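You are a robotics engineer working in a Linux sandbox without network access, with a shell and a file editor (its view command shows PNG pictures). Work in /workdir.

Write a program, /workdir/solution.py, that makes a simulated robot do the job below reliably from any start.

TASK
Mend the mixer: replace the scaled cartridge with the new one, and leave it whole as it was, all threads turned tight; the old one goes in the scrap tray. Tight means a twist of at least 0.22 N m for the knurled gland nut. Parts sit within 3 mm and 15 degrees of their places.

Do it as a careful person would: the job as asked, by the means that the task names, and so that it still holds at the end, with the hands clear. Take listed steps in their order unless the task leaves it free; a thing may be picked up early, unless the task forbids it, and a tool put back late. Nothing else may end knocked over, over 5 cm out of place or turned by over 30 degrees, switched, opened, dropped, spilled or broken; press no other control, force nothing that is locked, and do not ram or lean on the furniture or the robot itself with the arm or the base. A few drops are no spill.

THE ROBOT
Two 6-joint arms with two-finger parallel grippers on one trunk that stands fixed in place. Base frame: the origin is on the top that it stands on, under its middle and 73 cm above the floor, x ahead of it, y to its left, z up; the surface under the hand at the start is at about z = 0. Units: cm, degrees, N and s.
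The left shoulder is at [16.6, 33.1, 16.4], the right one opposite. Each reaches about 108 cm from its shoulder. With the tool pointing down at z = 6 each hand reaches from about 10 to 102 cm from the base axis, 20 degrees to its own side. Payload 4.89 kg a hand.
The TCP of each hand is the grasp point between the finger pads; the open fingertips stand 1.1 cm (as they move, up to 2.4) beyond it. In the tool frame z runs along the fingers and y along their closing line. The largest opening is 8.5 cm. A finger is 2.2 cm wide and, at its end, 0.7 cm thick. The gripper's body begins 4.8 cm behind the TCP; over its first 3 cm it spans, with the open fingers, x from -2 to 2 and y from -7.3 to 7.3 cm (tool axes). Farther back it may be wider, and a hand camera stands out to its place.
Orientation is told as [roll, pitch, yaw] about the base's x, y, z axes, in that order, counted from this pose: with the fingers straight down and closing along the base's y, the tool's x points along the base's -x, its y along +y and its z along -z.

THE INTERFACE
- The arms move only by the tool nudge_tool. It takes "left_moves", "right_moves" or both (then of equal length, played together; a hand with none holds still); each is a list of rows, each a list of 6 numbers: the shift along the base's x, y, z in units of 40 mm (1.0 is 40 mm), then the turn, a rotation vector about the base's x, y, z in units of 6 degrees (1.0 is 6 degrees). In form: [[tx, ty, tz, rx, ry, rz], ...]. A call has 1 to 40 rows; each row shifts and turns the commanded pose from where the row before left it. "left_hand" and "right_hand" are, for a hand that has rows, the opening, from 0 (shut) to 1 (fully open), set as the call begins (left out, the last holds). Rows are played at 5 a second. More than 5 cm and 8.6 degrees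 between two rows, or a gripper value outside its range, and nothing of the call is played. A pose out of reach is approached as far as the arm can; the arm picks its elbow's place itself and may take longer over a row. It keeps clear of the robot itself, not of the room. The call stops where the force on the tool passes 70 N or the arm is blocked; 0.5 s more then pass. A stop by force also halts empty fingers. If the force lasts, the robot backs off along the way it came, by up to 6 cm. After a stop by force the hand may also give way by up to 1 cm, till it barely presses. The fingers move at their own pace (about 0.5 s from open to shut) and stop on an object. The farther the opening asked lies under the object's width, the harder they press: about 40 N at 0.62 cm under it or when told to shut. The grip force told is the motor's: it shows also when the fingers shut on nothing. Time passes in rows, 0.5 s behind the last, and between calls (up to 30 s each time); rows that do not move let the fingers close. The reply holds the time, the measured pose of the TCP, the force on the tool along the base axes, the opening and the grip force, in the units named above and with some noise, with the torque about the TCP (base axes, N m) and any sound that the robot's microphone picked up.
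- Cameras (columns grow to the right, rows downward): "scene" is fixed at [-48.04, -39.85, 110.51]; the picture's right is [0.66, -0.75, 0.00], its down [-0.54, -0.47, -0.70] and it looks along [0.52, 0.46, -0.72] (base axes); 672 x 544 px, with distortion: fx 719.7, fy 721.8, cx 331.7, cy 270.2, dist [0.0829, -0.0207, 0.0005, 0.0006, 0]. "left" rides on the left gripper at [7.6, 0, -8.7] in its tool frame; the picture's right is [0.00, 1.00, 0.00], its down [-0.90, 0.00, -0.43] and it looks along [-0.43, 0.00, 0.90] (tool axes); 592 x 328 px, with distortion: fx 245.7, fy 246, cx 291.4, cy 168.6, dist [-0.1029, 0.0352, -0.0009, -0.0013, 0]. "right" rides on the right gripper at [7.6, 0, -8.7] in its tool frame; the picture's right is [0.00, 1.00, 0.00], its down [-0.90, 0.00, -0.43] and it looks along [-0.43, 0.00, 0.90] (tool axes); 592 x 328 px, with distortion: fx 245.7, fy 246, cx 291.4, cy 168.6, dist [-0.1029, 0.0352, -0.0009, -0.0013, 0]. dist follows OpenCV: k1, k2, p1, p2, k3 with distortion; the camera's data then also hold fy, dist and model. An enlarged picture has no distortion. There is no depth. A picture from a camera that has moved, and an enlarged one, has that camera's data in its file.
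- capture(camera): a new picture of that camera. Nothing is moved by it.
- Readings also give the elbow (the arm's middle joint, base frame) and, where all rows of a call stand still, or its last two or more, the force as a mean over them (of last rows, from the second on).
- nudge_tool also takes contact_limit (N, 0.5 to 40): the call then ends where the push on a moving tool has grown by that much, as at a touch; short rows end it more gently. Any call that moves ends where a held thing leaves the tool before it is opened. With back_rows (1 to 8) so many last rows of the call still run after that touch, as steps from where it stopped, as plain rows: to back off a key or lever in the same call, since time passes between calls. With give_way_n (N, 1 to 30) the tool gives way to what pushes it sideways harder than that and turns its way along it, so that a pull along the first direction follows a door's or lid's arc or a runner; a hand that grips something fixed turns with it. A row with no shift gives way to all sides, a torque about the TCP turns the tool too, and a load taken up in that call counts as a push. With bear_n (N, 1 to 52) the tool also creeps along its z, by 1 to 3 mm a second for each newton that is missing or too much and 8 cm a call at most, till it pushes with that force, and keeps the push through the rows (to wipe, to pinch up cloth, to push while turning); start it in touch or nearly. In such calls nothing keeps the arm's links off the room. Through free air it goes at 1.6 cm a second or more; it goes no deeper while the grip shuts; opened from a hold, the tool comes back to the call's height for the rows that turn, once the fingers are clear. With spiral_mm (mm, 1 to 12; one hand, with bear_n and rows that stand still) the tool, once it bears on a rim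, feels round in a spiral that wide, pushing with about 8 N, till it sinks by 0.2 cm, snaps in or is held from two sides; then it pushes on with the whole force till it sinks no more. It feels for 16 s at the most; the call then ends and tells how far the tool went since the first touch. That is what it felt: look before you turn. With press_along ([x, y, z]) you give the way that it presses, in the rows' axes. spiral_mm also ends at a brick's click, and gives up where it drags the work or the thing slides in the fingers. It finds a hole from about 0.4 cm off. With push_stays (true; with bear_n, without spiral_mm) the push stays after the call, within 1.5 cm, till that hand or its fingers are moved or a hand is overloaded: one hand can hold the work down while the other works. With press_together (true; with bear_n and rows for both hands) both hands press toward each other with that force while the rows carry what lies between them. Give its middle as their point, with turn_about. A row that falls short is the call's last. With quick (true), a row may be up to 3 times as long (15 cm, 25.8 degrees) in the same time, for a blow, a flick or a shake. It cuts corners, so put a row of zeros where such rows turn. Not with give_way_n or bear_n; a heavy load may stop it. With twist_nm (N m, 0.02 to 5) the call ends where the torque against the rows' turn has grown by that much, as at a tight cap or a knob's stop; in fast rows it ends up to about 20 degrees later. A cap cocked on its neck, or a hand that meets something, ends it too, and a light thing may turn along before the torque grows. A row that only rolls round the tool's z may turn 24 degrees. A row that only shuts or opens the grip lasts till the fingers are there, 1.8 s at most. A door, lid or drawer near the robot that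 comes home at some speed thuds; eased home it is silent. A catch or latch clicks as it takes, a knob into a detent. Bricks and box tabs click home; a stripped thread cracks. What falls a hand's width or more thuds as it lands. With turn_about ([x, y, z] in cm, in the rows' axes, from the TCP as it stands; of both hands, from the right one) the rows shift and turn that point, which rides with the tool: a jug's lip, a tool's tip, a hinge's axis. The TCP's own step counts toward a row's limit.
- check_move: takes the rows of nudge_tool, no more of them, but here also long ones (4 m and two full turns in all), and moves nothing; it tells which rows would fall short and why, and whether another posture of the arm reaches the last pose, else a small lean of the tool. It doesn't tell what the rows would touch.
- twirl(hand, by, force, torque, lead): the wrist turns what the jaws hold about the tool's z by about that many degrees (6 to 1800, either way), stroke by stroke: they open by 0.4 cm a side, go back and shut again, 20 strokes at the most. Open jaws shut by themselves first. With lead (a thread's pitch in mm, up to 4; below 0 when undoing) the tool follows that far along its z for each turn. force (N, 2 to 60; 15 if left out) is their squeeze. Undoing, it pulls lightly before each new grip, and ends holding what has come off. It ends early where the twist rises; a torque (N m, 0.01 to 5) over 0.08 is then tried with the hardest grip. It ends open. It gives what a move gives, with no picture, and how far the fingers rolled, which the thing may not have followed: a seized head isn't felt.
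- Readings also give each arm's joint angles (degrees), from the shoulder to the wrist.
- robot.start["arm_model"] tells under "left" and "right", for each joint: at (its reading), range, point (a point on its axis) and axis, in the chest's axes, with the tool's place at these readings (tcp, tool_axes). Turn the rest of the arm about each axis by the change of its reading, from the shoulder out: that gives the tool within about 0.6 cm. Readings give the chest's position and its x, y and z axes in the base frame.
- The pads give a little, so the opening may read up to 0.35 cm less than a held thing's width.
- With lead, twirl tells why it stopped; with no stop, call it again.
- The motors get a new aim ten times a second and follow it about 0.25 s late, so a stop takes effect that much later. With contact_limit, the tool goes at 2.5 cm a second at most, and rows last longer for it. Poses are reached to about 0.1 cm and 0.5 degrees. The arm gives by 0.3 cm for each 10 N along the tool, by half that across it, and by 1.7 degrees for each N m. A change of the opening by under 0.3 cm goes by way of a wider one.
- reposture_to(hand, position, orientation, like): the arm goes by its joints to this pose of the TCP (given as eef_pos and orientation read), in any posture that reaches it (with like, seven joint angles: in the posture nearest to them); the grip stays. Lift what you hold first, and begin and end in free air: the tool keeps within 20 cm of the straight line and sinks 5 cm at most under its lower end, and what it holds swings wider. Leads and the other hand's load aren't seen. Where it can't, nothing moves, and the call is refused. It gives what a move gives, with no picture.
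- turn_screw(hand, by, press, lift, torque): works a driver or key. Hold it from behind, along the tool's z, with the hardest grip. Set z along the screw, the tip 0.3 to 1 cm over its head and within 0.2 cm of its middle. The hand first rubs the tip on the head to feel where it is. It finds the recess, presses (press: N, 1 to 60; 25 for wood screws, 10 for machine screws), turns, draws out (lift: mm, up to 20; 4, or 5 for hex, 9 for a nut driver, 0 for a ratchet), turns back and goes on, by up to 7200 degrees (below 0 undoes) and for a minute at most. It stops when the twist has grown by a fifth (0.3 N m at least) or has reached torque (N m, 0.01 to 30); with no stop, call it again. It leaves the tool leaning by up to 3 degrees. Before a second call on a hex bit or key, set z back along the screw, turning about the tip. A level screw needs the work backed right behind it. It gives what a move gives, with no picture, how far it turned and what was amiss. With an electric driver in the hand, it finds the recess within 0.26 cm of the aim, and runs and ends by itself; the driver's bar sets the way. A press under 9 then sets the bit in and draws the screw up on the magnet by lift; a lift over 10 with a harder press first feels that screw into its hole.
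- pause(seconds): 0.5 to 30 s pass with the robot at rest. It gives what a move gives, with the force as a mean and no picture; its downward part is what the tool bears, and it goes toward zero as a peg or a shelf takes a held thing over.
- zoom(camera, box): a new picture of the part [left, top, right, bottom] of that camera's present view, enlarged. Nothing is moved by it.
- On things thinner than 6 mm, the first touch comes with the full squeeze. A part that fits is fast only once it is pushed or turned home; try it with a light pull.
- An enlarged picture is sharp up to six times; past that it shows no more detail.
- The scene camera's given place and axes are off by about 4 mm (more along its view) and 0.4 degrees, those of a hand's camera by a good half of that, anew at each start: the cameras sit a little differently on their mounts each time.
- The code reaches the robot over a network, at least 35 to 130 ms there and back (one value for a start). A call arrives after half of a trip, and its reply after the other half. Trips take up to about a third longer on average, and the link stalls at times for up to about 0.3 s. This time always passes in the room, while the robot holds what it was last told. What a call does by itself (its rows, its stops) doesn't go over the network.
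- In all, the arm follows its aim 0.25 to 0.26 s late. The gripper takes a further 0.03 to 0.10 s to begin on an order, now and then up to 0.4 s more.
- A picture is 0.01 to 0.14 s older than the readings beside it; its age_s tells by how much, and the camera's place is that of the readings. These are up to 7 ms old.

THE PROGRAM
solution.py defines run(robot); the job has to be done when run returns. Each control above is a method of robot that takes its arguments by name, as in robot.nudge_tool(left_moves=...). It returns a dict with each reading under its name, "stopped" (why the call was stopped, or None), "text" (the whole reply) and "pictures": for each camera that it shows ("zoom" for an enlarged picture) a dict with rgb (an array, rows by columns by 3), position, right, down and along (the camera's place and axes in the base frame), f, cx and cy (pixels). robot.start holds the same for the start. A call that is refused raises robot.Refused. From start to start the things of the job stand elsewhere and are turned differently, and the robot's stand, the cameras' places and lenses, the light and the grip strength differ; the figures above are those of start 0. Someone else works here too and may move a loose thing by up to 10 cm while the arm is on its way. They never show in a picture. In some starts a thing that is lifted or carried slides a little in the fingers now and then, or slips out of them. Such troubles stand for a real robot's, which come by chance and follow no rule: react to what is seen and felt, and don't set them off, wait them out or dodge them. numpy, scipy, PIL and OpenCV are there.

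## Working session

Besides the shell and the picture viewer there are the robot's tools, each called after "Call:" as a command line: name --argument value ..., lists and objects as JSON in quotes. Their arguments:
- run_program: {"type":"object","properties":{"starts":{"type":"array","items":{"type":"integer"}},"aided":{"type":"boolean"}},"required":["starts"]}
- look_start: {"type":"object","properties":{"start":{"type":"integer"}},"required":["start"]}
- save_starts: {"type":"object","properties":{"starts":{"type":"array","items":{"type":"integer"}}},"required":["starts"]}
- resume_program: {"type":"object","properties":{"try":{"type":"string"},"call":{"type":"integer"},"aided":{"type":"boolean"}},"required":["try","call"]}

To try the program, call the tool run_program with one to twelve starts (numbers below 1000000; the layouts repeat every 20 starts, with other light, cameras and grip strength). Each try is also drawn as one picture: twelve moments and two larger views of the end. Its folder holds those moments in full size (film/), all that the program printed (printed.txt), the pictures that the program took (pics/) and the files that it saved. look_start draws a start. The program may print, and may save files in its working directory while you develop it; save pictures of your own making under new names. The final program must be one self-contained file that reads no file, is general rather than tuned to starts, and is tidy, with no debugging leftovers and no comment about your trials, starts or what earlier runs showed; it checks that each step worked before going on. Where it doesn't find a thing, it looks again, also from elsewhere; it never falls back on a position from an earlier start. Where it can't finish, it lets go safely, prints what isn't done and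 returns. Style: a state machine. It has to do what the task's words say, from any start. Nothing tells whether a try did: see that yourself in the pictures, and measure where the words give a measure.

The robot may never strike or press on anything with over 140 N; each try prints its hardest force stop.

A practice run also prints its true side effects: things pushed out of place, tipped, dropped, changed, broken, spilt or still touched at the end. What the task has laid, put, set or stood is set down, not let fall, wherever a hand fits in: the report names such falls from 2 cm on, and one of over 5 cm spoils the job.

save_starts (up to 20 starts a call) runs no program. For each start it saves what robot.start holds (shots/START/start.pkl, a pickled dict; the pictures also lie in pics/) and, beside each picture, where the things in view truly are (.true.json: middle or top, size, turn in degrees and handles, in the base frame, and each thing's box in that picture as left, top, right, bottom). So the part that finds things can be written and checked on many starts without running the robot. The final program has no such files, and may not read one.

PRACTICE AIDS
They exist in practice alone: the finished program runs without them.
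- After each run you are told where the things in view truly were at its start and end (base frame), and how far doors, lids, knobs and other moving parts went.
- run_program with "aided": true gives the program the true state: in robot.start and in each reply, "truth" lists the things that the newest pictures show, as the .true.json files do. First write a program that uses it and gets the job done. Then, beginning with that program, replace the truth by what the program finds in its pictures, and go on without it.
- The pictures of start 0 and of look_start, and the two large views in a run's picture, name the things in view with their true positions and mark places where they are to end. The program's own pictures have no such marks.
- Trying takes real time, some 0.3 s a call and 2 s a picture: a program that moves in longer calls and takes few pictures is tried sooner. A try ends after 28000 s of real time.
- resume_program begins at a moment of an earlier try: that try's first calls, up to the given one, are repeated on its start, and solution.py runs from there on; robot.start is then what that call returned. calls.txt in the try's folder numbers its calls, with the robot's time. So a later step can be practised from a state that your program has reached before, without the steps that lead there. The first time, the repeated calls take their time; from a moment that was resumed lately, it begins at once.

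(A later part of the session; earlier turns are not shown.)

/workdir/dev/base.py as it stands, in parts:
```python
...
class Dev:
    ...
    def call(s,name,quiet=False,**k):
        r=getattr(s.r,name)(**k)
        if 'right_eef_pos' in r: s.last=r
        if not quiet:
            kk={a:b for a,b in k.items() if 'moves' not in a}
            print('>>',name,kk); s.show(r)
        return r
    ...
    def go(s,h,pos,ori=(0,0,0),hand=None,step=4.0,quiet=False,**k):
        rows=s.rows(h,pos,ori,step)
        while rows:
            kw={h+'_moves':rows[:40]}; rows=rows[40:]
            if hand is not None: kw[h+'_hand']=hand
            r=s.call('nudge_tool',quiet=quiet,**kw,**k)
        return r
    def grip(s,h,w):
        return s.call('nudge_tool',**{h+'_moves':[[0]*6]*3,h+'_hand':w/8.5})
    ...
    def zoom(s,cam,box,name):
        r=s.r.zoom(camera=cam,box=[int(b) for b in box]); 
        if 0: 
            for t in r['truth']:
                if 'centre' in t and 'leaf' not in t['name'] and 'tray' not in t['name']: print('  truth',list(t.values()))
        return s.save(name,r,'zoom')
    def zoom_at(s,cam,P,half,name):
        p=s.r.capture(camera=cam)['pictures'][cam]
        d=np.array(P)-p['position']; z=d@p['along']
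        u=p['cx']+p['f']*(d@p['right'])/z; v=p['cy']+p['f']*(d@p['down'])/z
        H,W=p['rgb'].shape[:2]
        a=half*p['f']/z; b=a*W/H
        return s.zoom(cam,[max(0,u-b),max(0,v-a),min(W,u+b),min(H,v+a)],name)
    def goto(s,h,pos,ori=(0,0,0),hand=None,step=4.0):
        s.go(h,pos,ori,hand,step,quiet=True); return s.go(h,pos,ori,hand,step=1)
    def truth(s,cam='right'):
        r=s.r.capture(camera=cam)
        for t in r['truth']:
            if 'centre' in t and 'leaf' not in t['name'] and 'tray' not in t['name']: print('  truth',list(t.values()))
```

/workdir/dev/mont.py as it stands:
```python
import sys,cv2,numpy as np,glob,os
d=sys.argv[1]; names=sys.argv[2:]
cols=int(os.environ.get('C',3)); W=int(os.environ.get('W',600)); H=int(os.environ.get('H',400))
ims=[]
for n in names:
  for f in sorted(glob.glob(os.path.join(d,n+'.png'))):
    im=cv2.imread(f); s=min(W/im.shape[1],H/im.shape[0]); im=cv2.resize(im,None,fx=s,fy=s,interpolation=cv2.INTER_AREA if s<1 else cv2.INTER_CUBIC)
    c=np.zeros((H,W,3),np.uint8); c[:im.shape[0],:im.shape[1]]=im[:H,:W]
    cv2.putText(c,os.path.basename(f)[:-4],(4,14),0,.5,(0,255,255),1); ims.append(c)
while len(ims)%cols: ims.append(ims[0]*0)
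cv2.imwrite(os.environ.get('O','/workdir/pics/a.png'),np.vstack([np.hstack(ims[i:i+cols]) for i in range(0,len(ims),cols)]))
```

Call:
resume_program --try "006_start1" --call 58 --aided true

```text
start 1: the program ran to its end; ended at 208 s after 33 calls; force stops 0; side effects: mixer nut is still touched; picture: runs/007_start1/film.png
truly, at the start (base frame, cm): new cartridge middle [30.3, 0.4, 3.2], turned -23.0 degrees; mixer lever middle [22.0, 10.0, 10.0], turned -90.0 degrees; chrome dome middle [24.0, 10.0, 6.9], turned -90.0 degrees; scrap tray top [20.3, -5.6, 0.4], turned -105.0 degrees; mixer leaflet middle [49.1, 6.5, 13.3], turned -100.0 degrees
truly, at the end (base frame, cm): new cartridge middle [30.3, 0.4, 3.2], turned -23.0 degrees; pressure ring middle [24.0, 10.0, 7.6], turned -90.0 degrees; mixer lever middle [31.9, -23.9, 1.1], turned -90.0 degrees; knurled gland nut middle [24.0, 10.0, 13.8], turned 90.0 degrees; chrome dome middle [34.0, -16.0, 1.9], turned -90.0 degrees; scaled cartridge middle [24.0, 10.0, 7.2], turned -90.0 degrees; scrap tray top [20.3, -5.6, 0.4], turned -105.0 degrees; scrap tray middle [20.3, -5.6, 1.3], turned -105.0 degrees; mixer leaflet middle [49.1, 6.5, 13.3], turned -100.0 degrees
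-0.5, 0.0, 0.1] | F: [0.4, -0.2, -0.8] | T: [-0.02, -0.02, -0.03] | width: 4.68 | gf: 0.1
>> nudge_tool {}
    t: 193.4 | p: [23.88, 9.81, 15.91] | o: [-0.1, 0.0, 89.9] | F: [0.0, 0.0, 0.7] | T: [0.01, 0.03, 0.01] | width: 4.68 | gf: 0.1
>> nudge_tool {}
    t: 196.6 | p: [24.04, 10.0, 16.04] | o: [0.1, -0.1, 0.1] | F: [0.5, 0.6, 0.7] | T: [0.03, 0.01, -0.01] | width: 4.68 | gf: 0.1
>> nudge_tool {}
    t: 199.4 | p: [24.02, 10.08, 9.65] | o: [0.1, -0.1, -0.2] | F: [-0.5, 0.1, -0.5] | T: [-0.01, 0.03, -0.02] | width: 4.68 | gf: 0.0
>> nudge_tool {'right_hand': 0.27058823529411763}
    t: 200.8 | p: [24.0, 10.0, 9.62] | o: [-0.1, -0.1, -0.2] | F: [0.3, -2.4, 1.1] | mean force: [-0.1, -2.41, 0.49] | T: [-0.06, 0.01, 0.05] | width: 4.03 | gf: 33.4
>> nudge_tool {}
    t: 202.3 | p: [24.09, 10.09, 9.94] | o: [0.1, -0.1, -0.2] | F: [0.0, 0.1, -1.6] | mean force: [-0.9, -0.54, -2.78] | T: [-0.01, 0.0, 0.03] | width: 4.03 | gf: 34.1
>> nudge_tool {}
    t: 203.5 | p: [24.09, 10.05, 10.08] | o: [0.1, -0.1, -0.2] | F: [0.3, 0.5, -1.1] | mean force: [0.08, -0.12, -0.93] | T: [0.03, 0.0, -0.01] | width: 4.03 | gf: 33.6
>> nudge_tool {}
    t: 204.7 | p: [24.09, 10.06, 10.22] | o: [0.1, -0.1, -0.2] | F: [0.0, -0.4, -0.7] | mean force: [0.15, 0.03, -1.05] | T: [0.0, -0.02, 0.02] | width: 4.03 | gf: 33.5
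  truth ['new cartridge', [30.3, 0.4, 3.2], [3.1, 2.5, 6.4], -23.0, 0, [0.0, 6.4]]
  truth ['pressure ring', [24.0, 10.0, 7.6], [2.9, 2.9, 0.8], -90.0, 0, [7.2, 8.0]]
  truth ['mixer lever', [31.9, -23.9, 1.1], [2.6, 6.5, 2.1], -90.0, 0, [0.0, 2.1]]
  truth ['knurled gland nut', [24.1, 10.1, 7.9], [4.0, 4.0, 3.0], 90.0, 0, [6.4, 9.5]]
  truth ['chrome dome', [34.0, -16.0, 1.9], [4.7, 4.7, 3.9], -90.0, 0, [0.0, 3.9]]
  truth ['scaled cartridge', [24.0, 10.0, 7.2], [3.1, 2.5, 6.4], -90.0, 0, [4.0, 10.4]]
>> nudge_tool {'contact_limit': 10}
    t: 207.8 | p: [24.0, 9.97, 16.1] | o: [-0.1, 0.3, -0.2] | F: [0.6, 0.4, -1.3] | T: [-0.03, -0.01, 0.02] | width: 4.03 | gf: 33.7
  truth ['new cartridge', [30.3, 0.4, 3.2], [3.1, 2.5, 6.4], -23.0, 0, [0.0, 6.4]]
  truth ['pressure ring', [24.0, 10.0, 7.6], [2.9, 2.9, 0.8], -90.0, 0, [7.2, 8.0]]
  truth ['mixer lever', [31.9, -23.9, 1.1], [2.6, 6.5, 2.1], -90.0, 0, [0.0, 2.1]]
  truth ['knurled gland nut', [24.0, 10.0, 13.8], [4.0, 4.0, 3.0], 90.0, 0, [12.3, 15.4]]
  truth ['chrome dome', [34.0, -16.0, 1.9], [4.7, 4.7, 3.9], -90.0, 0, [0.0, 3.9]]
  truth ['scaled cartridge', [24.0, 10.0, 7.2], [3.1, 2.5, 6.4], -90.0, 0, [4.0, 10.4]]
```

```bash
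cd /workdir; grep -vE 'truth.*(new|lever|dome|scaled)' runs/007_start1/printed.txt | head -40;  sed -n 48,70p runs/007_start1/calls.txt; python3 dev/mont.py runs/007_start1 'a?'
```

```text
>> pause {'seconds': 0.5}
    t: 170.9 | p: [23.87, 10.07, 17.47] | o: [0.0, 0.6, -179.5] | F: [-0.1, -0.4, 0.3] | mean force: [0.07, 0.03, -0.08] | T: [-0.01, -0.02, 0.01] | width: 6.07 | gf: 0.0
>> nudge_tool {}
    t: 173.9 | p: [23.98, 9.92, 17.93] | o: [0.1, 0.1, 90.0] | F: [0.3, 0.1, 0.0] | T: [-0.01, 0.02, 0.01] | width: 6.07 | gf: 0.1
>> nudge_tool {}
    t: 176.9 | p: [24.03, 10.01, 18.15] | o: [0.0, -0.4, 0.0] | F: [-0.9, -0.9, 0.7] | T: [-0.02, -0.01, 0.04] | width: 6.07 | gf: 0.1
>> nudge_tool {}
    t: 179.1 | p: [24.17, -17.92, 17.9] | o: [0.5, 0.1, 0.1] | F: [-0.2, -0.7, 0.8] | T: [-0.03, 0.0, -0.02] | width: 6.07 | gf: 0.0
>> nudge_tool {}
    t: 180.5 | p: [23.77, -18.0, 4.93] | o: [-0.5, 0.2, 0.1] | F: [-1.2, -0.6, 0.1] | T: [0.01, 0.03, 0.01] | width: 6.07 | gf: 0.0
>> nudge_tool {'contact_limit': 4}
    t: 184.1 | p: [24.11, -18.13, 2.02] | o: [-0.2, -0.2, -0.4] | F: [0.0, -0.2, -0.2] | T: [-0.01, 0.0, 0.03] | width: 6.07 | gf: 0.0
>> nudge_tool {'right_hand': 0.6470588235294118}
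    t: 185.3 | p: [24.11, -18.13, 2.02] | o: [-0.2, -0.2, -0.4] | F: [0.3, -0.7, 0.0] | mean force: [0.0, 0.15, -0.05] | T: [0.03, -0.01, -0.05] | width: 5.48 | gf: 0.0
>> nudge_tool {}
    t: 186.3 | p: [23.92, -17.9, 9.92] | o: [0.4, -0.1, 0.1] | F: [0.3, 0.3, -0.3] | T: [0.0, 0.01, 0.02] | width: 5.48 | gf: 0.1
  truth ['knurled gland nut', [24.0, 10.0, 7.4], [4.0, 4.0, 3.0], 91.0, 0, [5.8, 8.9]]
>> nudge_tool {}
    t: 187.8 | p: [24.14, -18.08, 18.1] | o: [0.2, 0.2, 0.1] | F: [-0.3, 0.2, 0.2] | T: [-0.01, 0.03, -0.03] | width: 5.48 | gf: 0.0
>> nudge_tool {'right_hand': 0.55}
    t: 190.0 | p: [24.14, 10.2, 16.16] | o: [-0.5, 0.0, 0.1] | F: [0.4, -0.2, -0.8] | T: [-0.02, -0.02, -0.03] | width: 4.68 | gf: 0.1
>> nudge_tool {}
    t: 193.4 | p: [23.88, 9.81, 15.91] | o: [-0.1, 0.0, 89.9] | F: [0.0, 0.0, 0.7] | T: [0.01, 0.03, 0.01] | width: 4.68 | gf: 0.1
>> nudge_tool {}
    t: 196.6 | p: [24.04, 10.0, 16.04] | o: [0.1, -0.1, 0.1] | F: [0.5, 0.6, 0.7] | T: [0.03, 0.01, -0.01] | width: 4.68 | gf: 0.1
>> nudge_tool {}
    t: 199.4 | p: [24.02, 10.08, 9.65] | o: [0.1, -0.1, -0.2] | F: [-0.5, 0.1, -0.5] | T: [-0.01, 0.03, -0.02] | width: 4.68 | gf: 0.0
>> nudge_tool {'right_hand': 0.27058823529411763}
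    t: 200.8 | p: [24.0, 10.0, 9.62] | o: [-0.1, -0.1, -0.2] | F: [0.3, -2.4, 1.1] | mean force: [-0.1, -2.41, 0.49] | T: [-0.06, 0.01, 0.05] | width: 4.03 | gf: 33.4
>> nudge_tool {}
    t: 202.3 | p: [24.09, 10.09, 9.94] | o: [0.1, -0.1, -0.2] | F: [0.0, 0.1, -1.6] | mean force: [-0.9, -0.54, -2.78] | T: [-0.01, 0.0, 0.03] | width: 4.03 | gf: 34.1
>> nudge_tool {}
    t: 203.5 | p: [24.09, 10.05, 10.08] | o: [0.1, -0.1, -0.2] | F: [0.3, 0.5, -1.1] | mean force: [0.08, -0.12, -0.93] | T: [0.03, 0.0, -0.01] | width: 4.03 | gf: 33.6
>> nudge_tool {}
    t: 204.7 | p: [24.09, 10.06, 10.22] | o: [0.1, -0.1, -0.2] | F: [0.0, -0.4, -0.7] | mean force: [0.15, 0.03, -1.05] | T: [0.0, -0.02, 0.02] | width: 4.03 | gf: 33.5
  truth ['pressure ring', [24.0, 10.0, 7.6], [2.9, 2.9, 0.8], -90.0, 0, [7.2, 8.0]]
  truth ['knurled gland nut', [24.1, 10.1, 7.9], [4.0, 4.0, 3.0], 90.0, 0, [6.4, 9.5]]
>> nudge_tool {'contact_limit': 10}
    t: 207.8 | p: [24.0, 9.97, 16.1] | o: [-0.1, 0.3, -0.2] | F: [0.6, 0.4, -1.3] | T: [-0.03, -0.01, 0.02] | width: 4.03 | gf: 33.7
  truth ['pressure ring', [24.0, 10.0, 7.6], [2.9, 2.9, 0.8], -90.0, 0, [7.2, 8.0]]
48 65.0 s zoom
49 66.2 s pause
50 98.5 s twirl
51 98.5 s capture
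52 131.3 s twirl
53 131.3 s capture
54 165.5 s twirl
55 165.5 s capture
56 165.6 s zoom
57 169.7 s nudge_tool
58 169.8 s zoom
59 170.9 s pause
60 173.9 s nudge_tool
61 176.9 s nudge_tool
62 179.1 s nudge_tool
63 180.5 s nudge_tool
64 184.1 s nudge_tool
65 185.3 s nudge_tool
66 186.3 s nudge_tool
67 186.4 s capture
68 186.5 s zoom
69 186.6 s capture
70 187.8 s nudge_tool
```

View /workdir/pics/a.png

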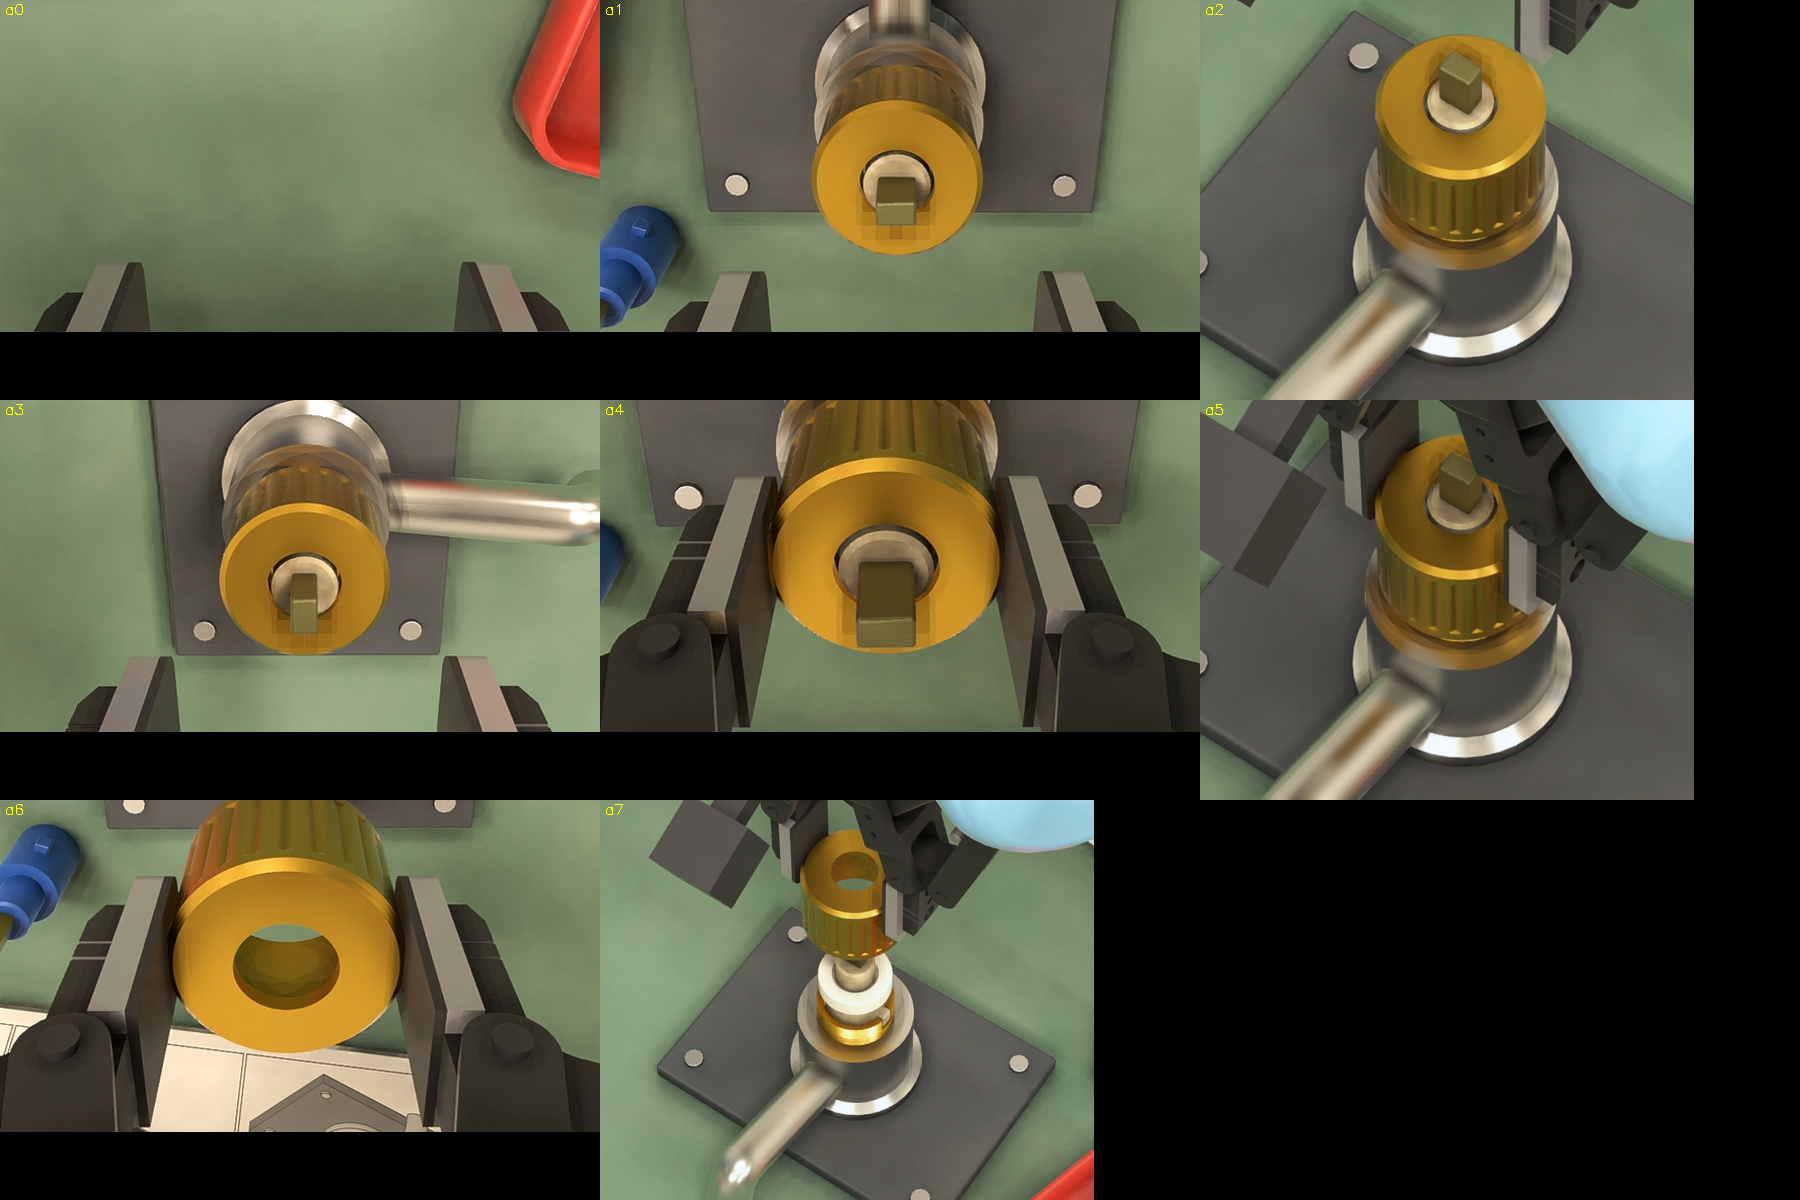

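```bash
cd /workdir; tail -2 runs/007_start1/calls.txt; cat > dev/e6.py <<'E'
def run(robot):
    D=Dev(robot)
    D.call('pause',seconds=.5)
    h='right'
    if D.last['right_gripper_force']<3 or D.last['right_width']<3: return
    D.go(h,[24,10,18],[0,0,0])
    D.go(h,[24,-18,18])
    D.go(h,[24,-18,5])
    D.go(h,[24,-18,2],step=.2,contact_limit=4)
    D.grip(h,5.5)
    D.go(h,[24,-18,10])
    D.zoom_at(h,[24,-18,2],4,'a0')
    D.truth()
    D.go(h,[24,-18,18])
    D.go(h,[24,10,16],hand=0.55)
    D.zoom_at(h,[24,10,8],4,'a1')
    D.zoom('scene',[300,305,360,365],'a2')
    D.go(h,[24,10,16],[0,0,90])
    D.zoom_at(h,[24,10,8],4,'a3')
    D.go(h,[24,10,16],[0,0,0])
    D.goto(h,[24,10,9.6],step=1)
    D.grip(h,2.3)
    D.zoom(h,[200,170,390,280],'a4')
    D.zoom('scene',[300,305,360,365],'a5')
    for i in range(3):
        D.call('nudge_tool',right_moves=[[0,0,.05,0,0,0]]+[[0]*6]*2)
    D.truth()
    D.go(h,[24,10,16],step=.5,contact_limit=10)
    D.truth()
    D.zoom(h,[200,170,390,280],'a6')
    D.zoom('scene',[290,280,370,380],'a7')
    D.go(h,[16,-18,16])
    D.go(h,[16,-18,4])
    D.go(h,[16,-18,2],step=.2,contact_limit=4)
    D.grip(h,4.5)
    D.go(h,[16,-18,10])
    D.zoom_at(h,[16,-18,1],4,'a8')
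    D.truth()
    D.go(h,[16,-18,16])
    D.go(h,[24,10,14],[0,0,90])
    D.zoom_at(h,[24,10,7],3,'b0')
    D.zoom('scene',[305,310,355,360],'b1')
    D.go(h,[24,10,14],[0,0,0])
    D.zoom_at(h,[24,10,7],3,'b2')
E
cat dev/base.py dev/e6.py > solution.py
```

```text
90 208.0 s zoom
91 208.2 s zoom
```

Call:
resume_program --try "007_start1" --call 91 --aided true

```text
start 1: the program ran to its end; ended at 257 s after 48 calls; force stops 0; side effects: none; picture: runs/008_start1/film.png
truly, at the start (base frame, cm): new cartridge middle [30.3, 0.4, 3.2], turned -23.0 degrees; mixer lever middle [22.0, 10.0, 10.0], turned -90.0 degrees; chrome dome middle [24.0, 10.0, 6.9], turned -90.0 degrees; scrap tray top [20.3, -5.6, 0.4], turned -105.0 degrees; mixer leaflet middle [49.1, 6.5, 13.3], turned -100.0 degrees
truly, at the end (base frame, cm): new cartridge middle [30.3, 0.4, 3.2], turned -23.0 degrees; pressure ring middle [16.1, -17.8, 0.4], turned -90.0 degrees; mixer lever middle [31.9, -23.9, 1.1], turned -90.0 degrees; knurled gland nut middle [24.0, -17.8, 1.5], turned 91.0 degrees; chrome dome middle [34.0, -16.0, 1.9], turned -90.0 degrees; scaled cartridge middle [24.0, 10.0, 7.2], turned -90.0 degrees; scrap tray top [20.3, -5.6, 0.4], turned -105.0 degrees; scrap tray middle [20.3, -5.6, 1.3], turned -105.0 degrees; mixer leaflet middle [49.1, 6.5, 13.3], turned -100.0 degrees
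.0] | width: 2.89 | gf: 19.3
  truth ['new cartridge', [30.3, 0.4, 3.2], [3.1, 2.5, 6.4], -23.0, 0, [0.0, 6.4]]
  truth ['pressure ring', [23.9, 10.0, 14.1], [2.9, 2.9, 0.8], -90.0, 0, [13.6, 14.5]]
  truth ['mixer lever', [31.9, -23.9, 1.1], [2.6, 6.5, 2.1], -90.0, 0, [0.0, 2.1]]
  truth ['knurled gland nut', [24.0, -17.8, 1.5], [4.0, 4.0, 3.0], 91.0, 0, [0.0, 3.0]]
  truth ['chrome dome', [34.0, -16.0, 1.9], [4.7, 4.7, 3.9], -90.0, 0, [0.0, 3.9]]
  truth ['scaled cartridge', [24.0, 10.0, 7.2], [3.1, 2.5, 6.4], -90.0, 0, [4.0, 10.4]]
>> nudge_tool {}
    t: 242.7 | p: [15.82, -18.08, 15.89] | o: [0.2, -0.1, -0.2] | F: [-0.7, -0.4, 0.4] | T: [-0.01, -0.02, 0.0] | width: 2.89 | gf: 19.4
>> nudge_tool {}
    t: 243.9 | p: [15.89, -18.13, 4.24] | o: [0.3, -0.1, -0.2] | F: [-0.7, 0.2, 0.3] | T: [0.04, -0.01, 0.01] | width: 2.89 | gf: 19.4
>> nudge_tool {'contact_limit': 4}
    t: 246.6 | p: [16.18, -17.81, 2.4] | o: [0.2, 0.0, -0.2] | F: [0.2, 0.5, -0.1] | T: [-0.03, -0.01, -0.02] | width: 2.89 | gf: 19.3 | stopped in row 11 (right hand): the force on the tool changed by as much as was asked; the commanded pose now lies on the row's line, as far along as the tool got
>> nudge_tool {'right_hand': 0.5294117647058824}
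    t: 248.0 | p: [16.18, -17.81, 2.4] | o: [0.0, 0.2, 0.1] | F: [-0.8, -0.5, 0.2] | mean force: [-0.03, 0.02, 0.16] | T: [0.0, 0.03, 0.0] | width: 4.52 | gf: 0.1
>> nudge_tool {}
    t: 249.0 | p: [16.19, -18.05, 9.99] | o: [-0.1, -0.3, 0.1] | F: [0.3, -0.7, -0.7] | T: [0.01, -0.02, 0.0] | width: 4.56 | gf: 0.1
  truth ['new cartridge', [30.3, 0.4, 3.2], [3.1, 2.5, 6.4], -23.0, 0, [0.0, 6.4]]
  truth ['pressure ring', [16.1, -17.8, 0.4], [2.9, 2.9, 0.8], -90.0, 0, [0.0, 0.8]]
  truth ['mixer lever', [31.9, -23.9, 1.1], [2.6, 6.5, 2.1], -90.0, 0, [0.0, 2.1]]
  truth ['knurled gland nut', [24.0, -17.8, 1.5], [4.0, 4.0, 3.0], 91.0, 0, [0.0, 3.0]]
  truth ['chrome dome', [34.0, -16.0, 1.9], [4.7, 4.7, 3.9], -90.0, 0, [0.0, 3.9]]
  truth ['scaled cartridge', [24.0, 10.0, 7.2], [3.1, 2.5, 6.4], -90.0, 0, [4.0, 10.4]]
>> nudge_tool {}
    t: 250.3 | p: [15.86, -18.04, 15.96] | o: [0.1, 0.3, 0.1] | F: [-0.6, -0.3, -0.6] | T: [0.0, 0.0, 0.0] | width: 4.52 | gf: 0.0
>> nudge_tool {}
    t: 253.5 | p: [24.07, 10.09, 13.92] | o: [-0.1, 0.1, 89.6] | F: [0.4, 0.0, -0.6] | T: [0.0, 0.0, -0.03] | width: 4.52 | gf: 0.1
>> nudge_tool {}
    t: 256.9 | p: [23.79, 9.99, 14.1] | o: [-0.3, -0.1, 0.2] | F: [0.1, 0.8, 0.5] | T: [-0.02, 0.01, 0.01] | width: 4.52 | gf: 0.0
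```

```bash
cd /workdir; grep -vE 'truth.*(new|lever|dome|scaled|nut)' runs/008_start1/printed.txt | head -50;  tail -1 runs/008_start1/calls.txt; H=340 python3 dev/mont.py runs/008_start1 'a?' 'b?'
```

```text
>> pause {'seconds': 0.5}
    t: 209.3 | p: [24.01, 9.95, 16.11] | o: [-0.1, 0.3, -0.2] | F: [-0.1, -0.4, -0.8] | mean force: [0.07, 0.03, -1.16] | T: [-0.01, -0.02, 0.01] | width: 4.03 | gf: 33.9
>> nudge_tool {}
    t: 210.1 | p: [23.95, 10.02, 17.95] | o: [0.2, -0.1, 0.3] | F: [0.3, 0.1, -1.2] | T: [-0.01, 0.02, 0.01] | width: 4.03 | gf: 34.2
>> nudge_tool {}
    t: 212.3 | p: [24.02, -18.08, 17.85] | o: [0.0, 0.1, -0.2] | F: [-0.8, -0.8, -0.5] | T: [-0.03, -0.01, 0.04] | width: 4.03 | gf: 33.5
>> nudge_tool {}
    t: 213.7 | p: [24.01, -17.97, 5.23] | o: [0.1, 0.0, -0.2] | F: [-0.2, -0.7, -0.3] | T: [-0.03, -0.01, -0.02] | width: 4.03 | gf: 34.0
>> nudge_tool {'contact_limit': 4}
    t: 216.1 | p: [24.02, -17.8, 3.88] | o: [0.0, 0.1, -0.2] | F: [-0.5, 0.2, 0.2] | T: [-0.02, -0.02, -0.02] | width: 4.03 | gf: 33.1 | stopped in row 9 (right hand): the force on the tool changed by as much as was asked; the commanded pose now lies on the row's line, as far along as the tool got
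>> nudge_tool {'right_hand': 0.6470588235294118}
    t: 217.5 | p: [24.02, -17.8, 3.87] | o: [0.0, 0.1, -0.2] | F: [-0.3, 0.1, 0.0] | mean force: [0.1, -0.07, -0.07] | T: [0.0, -0.02, -0.01] | width: 5.5 | gf: 0.1
>> nudge_tool {}
    t: 218.5 | p: [24.03, -17.86, 9.98] | o: [-0.4, -0.3, 0.3] | F: [0.3, -0.4, 0.7] | T: [0.01, 0.03, 0.01] | width: 5.5 | gf: 0.1
>> nudge_tool {}
    t: 220.0 | p: [24.0, -18.08, 18.12] | o: [0.1, 0.0, 0.3] | F: [0.4, 0.1, -0.1] | T: [0.01, 0.02, 0.02] | width: 5.5 | gf: 0.1
>> nudge_tool {'right_hand': 0.55}
    t: 222.2 | p: [24.02, 9.75, 15.72] | o: [-0.3, 0.0, -0.2] | F: [-0.6, -0.7, 0.5] | T: [0.02, -0.01, -0.02] | width: 4.67 | gf: 0.0
>> nudge_tool {}
    t: 225.6 | p: [24.03, 10.03, 16.11] | o: [0.5, 0.3, 90.2] | F: [-0.4, -0.9, 0.0] | T: [-0.01, -0.04, -0.03] | width: 4.67 | gf: 0.0
>> nudge_tool {}
    t: 228.9 | p: [24.03, 10.12, 15.89] | o: [-0.2, -0.2, -0.4] | F: [0.3, 0.7, 0.3] | T: [-0.02, 0.01, 0.02] | width: 4.67 | gf: 0.0
>> nudge_tool {}
    t: 231.8 | p: [24.07, 9.99, 9.56] | o: [0.1, 0.2, 0.3] | F: [0.1, -0.3, -0.1] | T: [0.02, -0.03, 0.0] | width: 4.67 | gf: 0.1
>> nudge_tool {'right_hand': 0.27058823529411763}
    t: 233.2 | p: [24.09, 10.0, 9.58] | o: [-0.1, -0.1, 0.3] | F: [0.2, 0.1, 0.4] | mean force: [-0.12, -0.06, 0.29] | T: [-0.01, 0.02, -0.02] | width: 2.89 | gf: 18.9
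>> nudge_tool {}
    t: 234.6 | p: [24.07, 10.0, 9.78] | o: [-0.1, 0.0, 0.3] | F: [0.3, 1.2, -0.5] | mean force: [-0.24, 0.33, -0.09] | T: [0.02, 0.02, -0.02] | width: 2.89 | gf: 19.1
>> nudge_tool {}
    t: 235.8 | p: [24.09, 9.99, 10.03] | o: [-0.1, 0.0, 0.3] | F: [0.0, 0.1, -0.5] | mean force: [-0.08, -0.07, -0.11] | T: [-0.01, 0.0, 0.03] | width: 2.89 | gf: 19.4
>> nudge_tool {}
    t: 237.0 | p: [24.09, 9.98, 10.22] | o: [-0.1, 0.0, 0.3] | F: [0.3, 0.5, 0.0] | mean force: [0.09, -0.11, 0.08] | T: [0.03, 0.0, -0.01] | width: 2.89 | gf: 18.9
  truth ['pressure ring', [24.0, 10.0, 8.2], [2.9, 2.9, 0.8], -90.0, 0, [7.8, 8.6]]
>> nudge_tool {'contact_limit': 10}
    t: 240.1 | p: [24.01, 10.0, 16.02] | o: [-0.1, 0.0, 0.3] | F: [0.1, -0.5, 0.6] | T: [-0.03, 0.0, 0.0] | width: 2.89 | gf: 19.3
  truth ['pressure ring', [23.9, 10.0, 14.1], [2.9, 2.9, 0.8], -90.0, 0, [13.6, 14.5]]
>> nudge_tool {}
    t: 242.7 | p: [15.82, -18.08, 15.89] | o: [0.2, -0.1, -0.2] | F: [-0.7, -0.4, 0.4] | T: [-0.01, -0.02, 0.0] | width: 2.89 | gf: 19.4
>> nudge_tool {}
    t: 243.9 | p: [15.89, -18.13, 4.24] | o: [0.3, -0.1, -0.2] | F: [-0.7, 0.2, 0.3] | T: [0.04, -0.01, 0.01] | width: 2.89 | gf: 19.4
>> nudge_tool {'contact_limit': 4}
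    t: 246.6 | p: [16.18, -17.81, 2.4] | o: [0.2, 0.0, -0.2] | F: [0.2, 0.5, -0.1] | T: [-0.03, -0.01, -0.02] | width: 2.89 | gf: 19.3 | stopped in row 11 (right hand): the force on the tool changed by as much as was asked; the commanded pose now lies on the row's line, as far along as the tool got
>> nudge_tool {'right_hand': 0.5294117647058824}
    t: 248.0 | p: [16.18, -17.81, 2.4] | o: [0.0, 0.2, 0.1] | F: [-0.8, -0.5, 0.2] | mean force: [-0.03, 0.02, 0.16] | T: [0.0, 0.03, 0.0] | width: 4.52 | gf: 0.1
>> nudge_tool {}
    t: 249.0 | p: [16.19, -18.05, 9.99] | o: [-0.1, -0.3, 0.1] | F: [0.3, -0.7, -0.7] | T: [0.01, -0.02, 0.0] | width: 4.56 | gf: 0.1
  truth ['pressure ring', [16.1, -17.8, 0.4], [2.9, 2.9, 0.8], -90.0, 0, [0.0, 0.8]]
>> nudge_tool {}
    t: 250.3 | p: [15.86, -18.04, 15.96] | o: [0.1, 0.3, 0.1] | F: [-0.6, -0.3, -0.6] | T: [0.0, 0.0, 0.0] | width: 4.52 | gf: 0.0
>> nudge_tool {}
139 257.1 s zoom
```

View /workdir/pics/a.png

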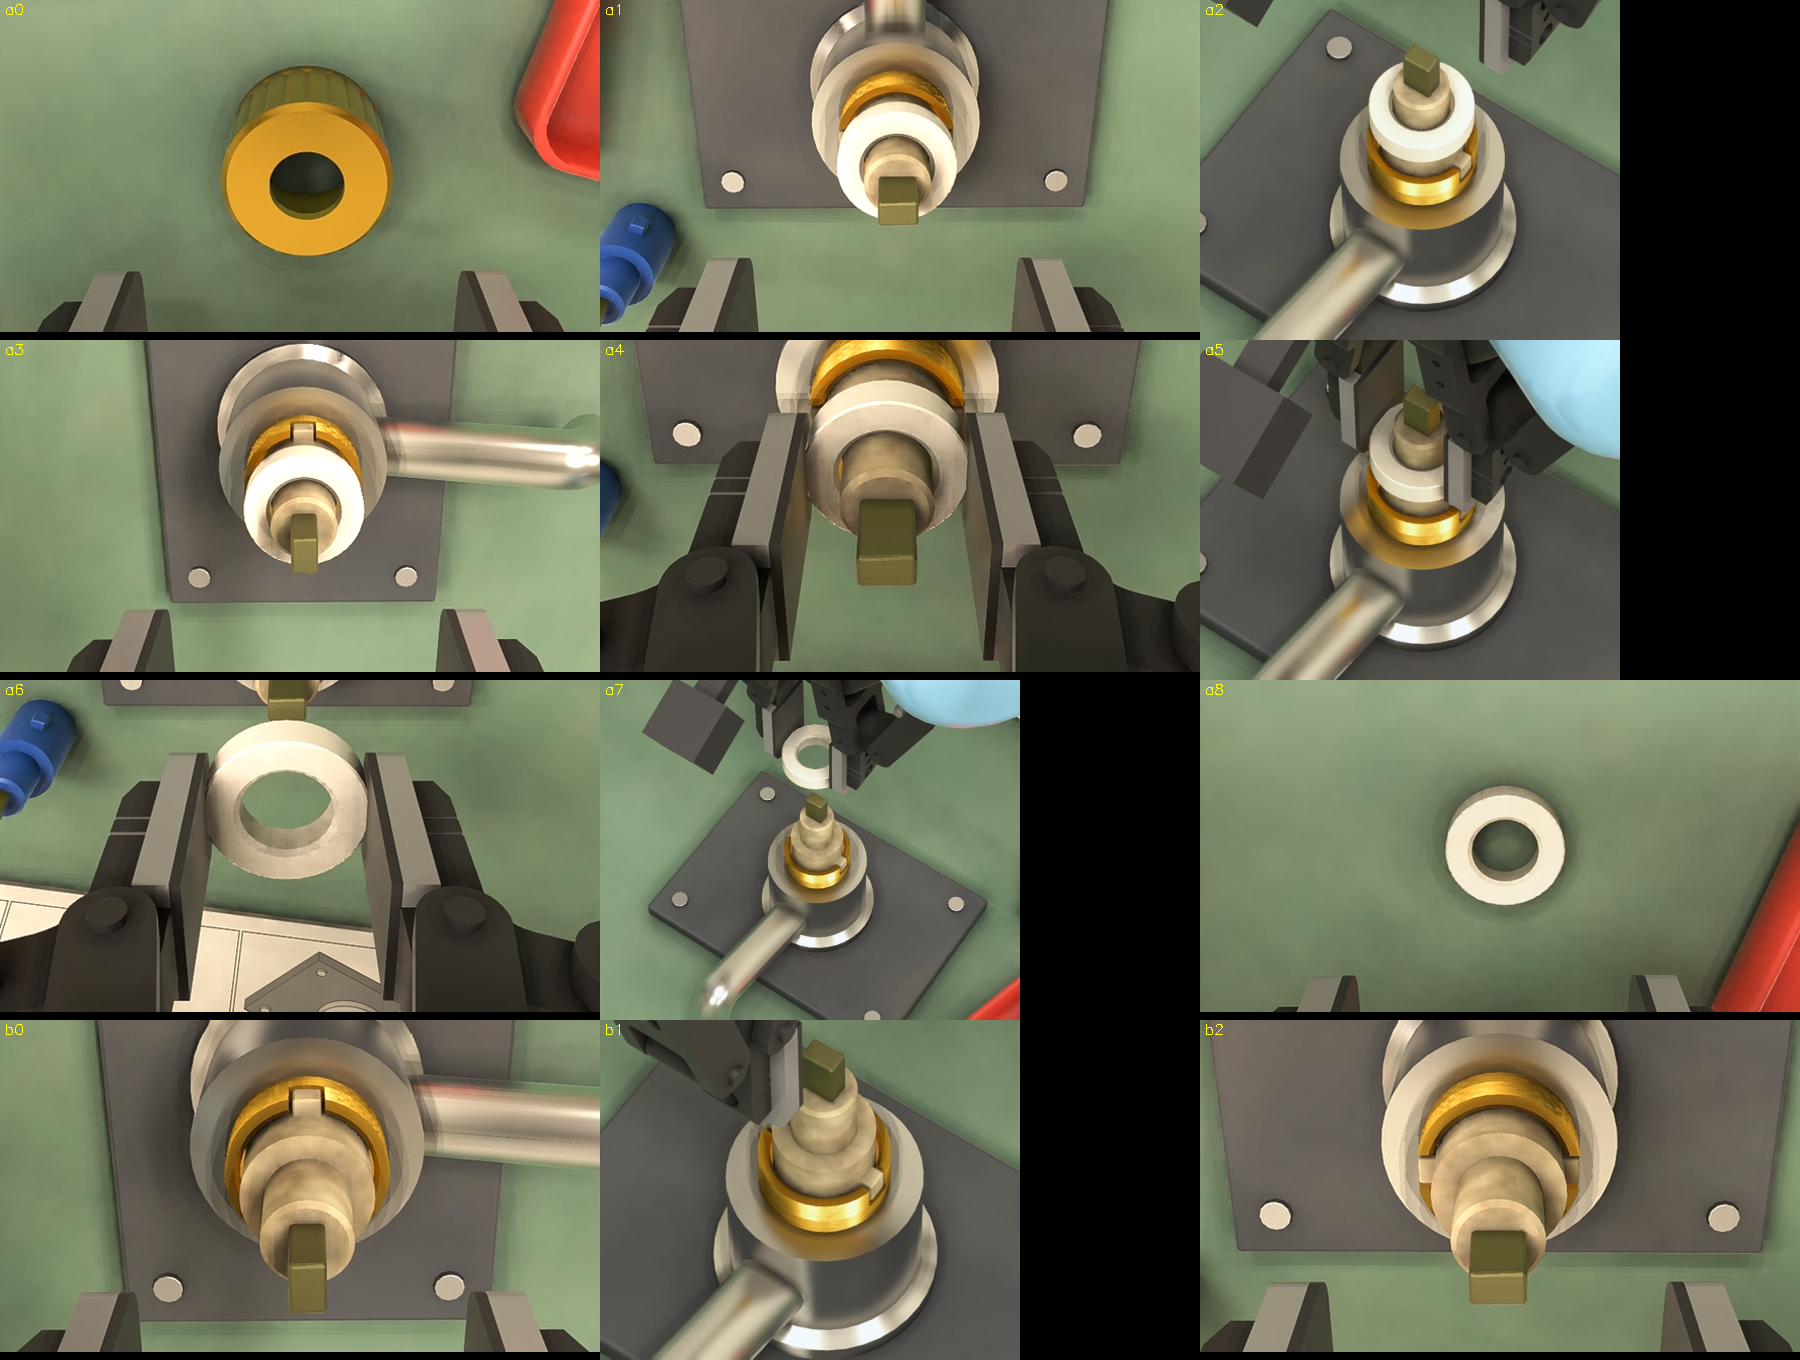

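```bash
cd /workdir; cat > dev/e7.py <<'E'
def run(robot):
    D=Dev(robot)
    D.call('pause',seconds=.5)
    h='right'
    D.truth()
    D.go(h,[24,10,14],[0,0,0],hand=.4)
    D.goto(h,[24,10,9.9],step=1)
    D.grip(h,0)
    D.zoom(h,[200,170,390,280],'a0')
    for i in range(8):
        D.call('nudge_tool',right_moves=[[0,0,.04,0,0,0]]+[[0]*6]*2)
    D.truth()
    D.go(h,[24,10,17],step=.5,contact_limit=20)
    D.zoom(h,[200,130,390,280],'a1')
    D.zoom('scene',[290,280,370,380],'a2')
    D.go(h,[20.3,-5.6,17])
    D.go(h,[20.3,-5.6,8])
    D.go(h,[20.3,-5.6,5],step=.2,contact_limit=4)
    D.grip(h,3.5)
    D.go(h,[20.3,-5.6,14])
    D.zoom_at(h,[20.3,-5.6,3],6,'a3')
    D.truth()
    D.go(h,[24,10,14])
    D.zoom_at(h,[24,10,6],3,'a4')
    D.zoom('scene',[305,315,355,365],'a5')
    D.go(h,[24,10,12],[0,0,90])
    D.zoom_at(h,[24,10,6],3,'a6')
    D.go(h,[24,10,14],[0,0,67])
    D.go(h,[30.3,0.4,14],[0,0,67])
    D.zoom_at(h,[30.3,.4,3.5],3.5,'a7')
    D.go(h,[30.3,0.4,14],[0,0,-23])
    D.zoom_at(h,[30.3,.4,3.5],3.5,'a8')
E
cat dev/base.py dev/e7.py > solution.py
```

```text
(no output)
```

Call:
resume_program --try "008_start1" --call 139 --aided true

```text
start 1: the program ran to its end; ended at 296 s after 41 calls; force stops 0; side effects: none; picture: runs/009_start1/film.png
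truly, at the start (base frame, cm): new cartridge middle [30.3, 0.4, 3.2], turned -23.0 degrees; mixer lever middle [22.0, 10.0, 10.0], turned -90.0 degrees; chrome dome middle [24.0, 10.0, 6.9], turned -90.0 degrees; scrap tray top [20.3, -5.6, 0.4], turned -105.0 degrees; mixer leaflet middle [49.1, 6.5, 13.3], turned -100.0 degrees
truly, at the end (base frame, cm): new cartridge middle [30.3, 0.4, 3.2], turned -23.0 degrees; pressure ring middle [16.1, -17.8, 0.4], turned -90.0 degrees; mixer lever middle [31.9, -23.9, 1.1], turned -90.0 degrees; knurled gland nut middle [24.0, -17.9, 1.5], turned 90.0 degrees; chrome dome middle [34.0, -16.0, 1.9], turned -90.0 degrees; scaled cartridge middle [20.2, -5.6, 3.6], turned -90.0 degrees; scrap tray top [20.3, -5.6, 0.4], turned -105.0 degrees; scrap tray middle [20.3, -5.6, 1.3], turned -105.0 degrees; mixer leaflet middle [49.1, 6.5, 13.3], turned -100.0 degrees
led cartridge', [24.0, 10.0, 8.4], [3.1, 2.5, 6.4], -90.0, 0, [5.2, 11.6]]
>> nudge_tool {'contact_limit': 20}
    t: 276.3 | p: [24.05, 9.99, 16.97] | o: [-0.2, 0.0, 0.3] | F: [-0.6, 0.4, 0.1] | T: [0.01, 0.02, 0.0] | width: 1.58 | gf: 33.2
>> nudge_tool {}
    t: 278.2 | p: [20.43, -5.76, 17.1] | o: [0.0, -0.4, -0.3] | F: [-0.6, 0.8, 0.5] | T: [0.01, 0.0, 0.01] | width: 1.58 | gf: 33.8
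>> nudge_tool {}
    t: 279.4 | p: [20.26, -5.35, 8.06] | o: [0.1, 0.0, -0.2] | F: [0.4, 0.1, 0.3] | T: [-0.02, 0.02, -0.01] | width: 1.58 | gf: 33.9
>> nudge_tool {'contact_limit': 4}
    t: 282.3 | p: [20.16, -5.63, 6.29] | o: [0.1, 0.1, 0.2] | F: [-0.6, -0.5, 0.5] | T: [-0.01, 0.04, -0.03] | width: 1.58 | gf: 33.8 | stopped in row 11 (right hand): the force on the tool changed by as much as was asked; the commanded pose now lies on the row's line, as far along as the tool got
>> nudge_tool {'right_hand': 0.4117647058823529}
    t: 283.7 | p: [20.16, -5.63, 6.28] | o: [0.1, 0.1, 0.2] | F: [0.5, -0.5, -0.1] | mean force: [0.02, 0.11, -0.16] | T: [0.03, -0.03, -0.02] | width: 3.55 | gf: 0.0
>> nudge_tool {}
    t: 284.7 | p: [20.26, -5.77, 13.99] | o: [-0.2, 0.0, -0.3] | F: [-0.6, -0.2, 0.3] | T: [-0.02, -0.01, 0.0] | width: 3.55 | gf: 0.1
  truth ['new cartridge', [30.3, 0.4, 3.2], [3.1, 2.5, 6.4], -23.0, 0, [0.0, 6.4]]
  truth ['pressure ring', [16.1, -17.8, 0.4], [2.9, 2.9, 0.8], -90.0, 0, [0.0, 0.8]]
  truth ['mixer lever', [31.9, -23.9, 1.1], [2.6, 6.5, 2.1], -90.0, 0, [0.0, 2.1]]
  truth ['knurled gland nut', [24.0, -17.9, 1.5], [4.0, 4.0, 3.0], 90.0, 0, [0.0, 3.0]]
  truth ['chrome dome', [34.0, -16.0, 1.9], [4.7, 4.7, 3.9], -90.0, 0, [0.0, 3.9]]
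  truth ['scaled cartridge', [20.2, -5.6, 3.6], [3.1, 2.5, 6.4], -90.0, 0, [0.4, 6.8]]
>> nudge_tool {}
    t: 286.6 | p: [24.2, 10.24, 14.0] | o: [-0.3, -0.1, 0.3] | F: [0.5, -0.4, -1.3] | T: [0.0, -0.04, 0.02] | width: 3.55 | gf: 0.1
>> nudge_tool {}
    t: 290.0 | p: [23.86, 9.83, 11.85] | o: [0.5, 0.2, 90.2] | F: [-0.7, -0.9, -0.8] | T: [0.01, 0.0, -0.03] | width: 3.55 | gf: 0.1
>> nudge_tool {}
    t: 291.4 | p: [24.06, 10.13, 14.04] | o: [-0.3, 0.1, 66.7] | F: [-0.1, -0.1, 0.5] | T: [0.0, -0.03, -0.02] | width: 3.55 | gf: 0.0
>> nudge_tool {}
    t: 292.6 | p: [30.24, 0.58, 14.07] | o: [0.1, -0.3, 67.1] | F: [1.1, -0.7, -0.5] | T: [0.01, 0.02, 0.0] | width: 3.55 | gf: 0.0
>> nudge_tool {}
    t: 295.9 | p: [30.36, 0.25, 13.91] | o: [0.2, 0.2, -23.1] | F: [0.0, 0.0, 0.1] | T: [0.01, 0.04, 0.02] | width: 3.55 | gf: 0.0
```

```bash
cd /workdir; grep -vE 'truth|>> nudge_tool ..$' runs/009_start1/printed.txt | head -20;  tail -1 runs/009_start1/calls.txt; H=340 python3 dev/mont.py runs/009_start1 'a?' 'b?'
```

```text
>> pause {'seconds': 0.5}
    t: 258.2 | p: [23.8, 9.97, 14.11] | o: [-0.4, -0.2, 0.3] | F: [0.2, -0.5, 0.3] | mean force: [-0.14, -0.05, 0.06] | T: [-0.01, 0.0, 0.02] | width: 4.51 | gf: 0.0
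>> nudge_tool {'right_hand': 0.4}
    t: 259.7 | p: [24.03, 10.01, 14.01] | o: [0.2, 0.2, -0.2] | F: [-0.3, 1.3, 0.7] | T: [-0.04, 0.01, 0.0] | width: 3.42 | gf: 0.0
    t: 262.1 | p: [24.0, 9.97, 9.87] | o: [0.2, 0.3, 0.3] | F: [-0.1, -0.5, -0.1] | T: [0.01, -0.01, -0.01] | width: 3.42 | gf: 0.0
>> nudge_tool {'right_hand': 0.0}
    t: 263.5 | p: [24.0, 9.97, 9.87] | o: [0.2, 0.3, 0.3] | F: [0.7, 0.2, 0.1] | mean force: [0.18, 0.09, 0.28] | T: [-0.01, -0.03, -0.01] | width: 1.58 | gf: 33.6
    t: 264.8 | p: [24.01, 9.97, 10.01] | o: [0.2, 0.3, 0.3] | F: [0.2, -0.8, 0.8] | mean force: [-0.34, -0.25, -0.08] | T: [0.02, 0.01, -0.02] | width: 1.58 | gf: 34.2
    t: 266.0 | p: [23.99, 9.97, 10.17] | o: [0.2, 0.3, 0.3] | F: [0.1, 1.0, -0.1] | mean force: [-0.1, -0.21, 0.13] | T: [0.03, 0.02, -0.02] | width: 1.58 | gf: 33.8
    t: 267.2 | p: [24.03, 9.94, 10.39] | o: [0.2, 0.3, 0.3] | F: [0.3, -0.1, -0.3] | mean force: [-0.51, 0.71, -0.57] | T: [0.05, 0.03, -0.01] | width: 1.58 | gf: 33.6
    t: 268.4 | p: [24.02, 9.95, 10.57] | o: [0.2, 0.3, 0.3] | F: [-0.7, 0.7, 0.4] | mean force: [-0.24, 0.33, -0.41] | T: [-0.02, 0.0, -0.01] | width: 1.58 | gf: 33.3
    t: 269.6 | p: [24.02, 9.95, 10.69] | o: [0.2, 0.3, 0.3] | F: [-0.4, -0.1, -0.6] | mean force: [0.02, 0.29, -0.45] | T: [0.04, -0.02, 0.0] | width: 1.58 | gf: 33.8
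    t: 270.8 | p: [23.98, 10.03, 10.82] | o: [0.2, 0.3, 0.3] | F: [0.0, -0.5, -0.7] | mean force: [0.17, -0.06, -0.27] | T: [-0.02, -0.01, 0.0] | width: 1.58 | gf: 33.9
    t: 272.0 | p: [23.99, 10.04, 11.0] | o: [0.2, 0.3, 0.3] | F: [0.0, -0.7, 0.6] | mean force: [-0.11, 0.31, -0.23] | T: [-0.01, 0.01, 0.02] | width: 1.58 | gf: 33.3
    t: 273.2 | p: [23.96, 10.02, 11.08] | o: [0.2, 0.3, 0.3] | F: [-0.4, -0.3, 0.0] | mean force: [0.12, 0.14, -0.19] | T: [0.01, 0.0, -0.02] | width: 1.58 | gf: 33.9
>> nudge_tool {'contact_limit': 20}
    t: 276.3 | p: [24.05, 9.99, 16.97] | o: [-0.2, 0.0, 0.3] | F: [-0.6, 0.4, 0.1] | T: [0.01, 0.02, 0.0] | width: 1.58 | gf: 33.2
    t: 278.2 | p: [20.43, -5.76, 17.1] | o: [0.0, -0.4, -0.3] | F: [-0.6, 0.8, 0.5] | T: [0.01, 0.0, 0.01] | width: 1.58 | gf: 33.8
    t: 279.4 | p: [20.26, -5.35, 8.06] | o: [0.1, 0.0, -0.2] | F: [0.4, 0.1, 0.3] | T: [-0.02, 0.02, -0.01] | width: 1.58 | gf: 33.9
>> nudge_tool {'contact_limit': 4}
180 296.1 s zoom
```

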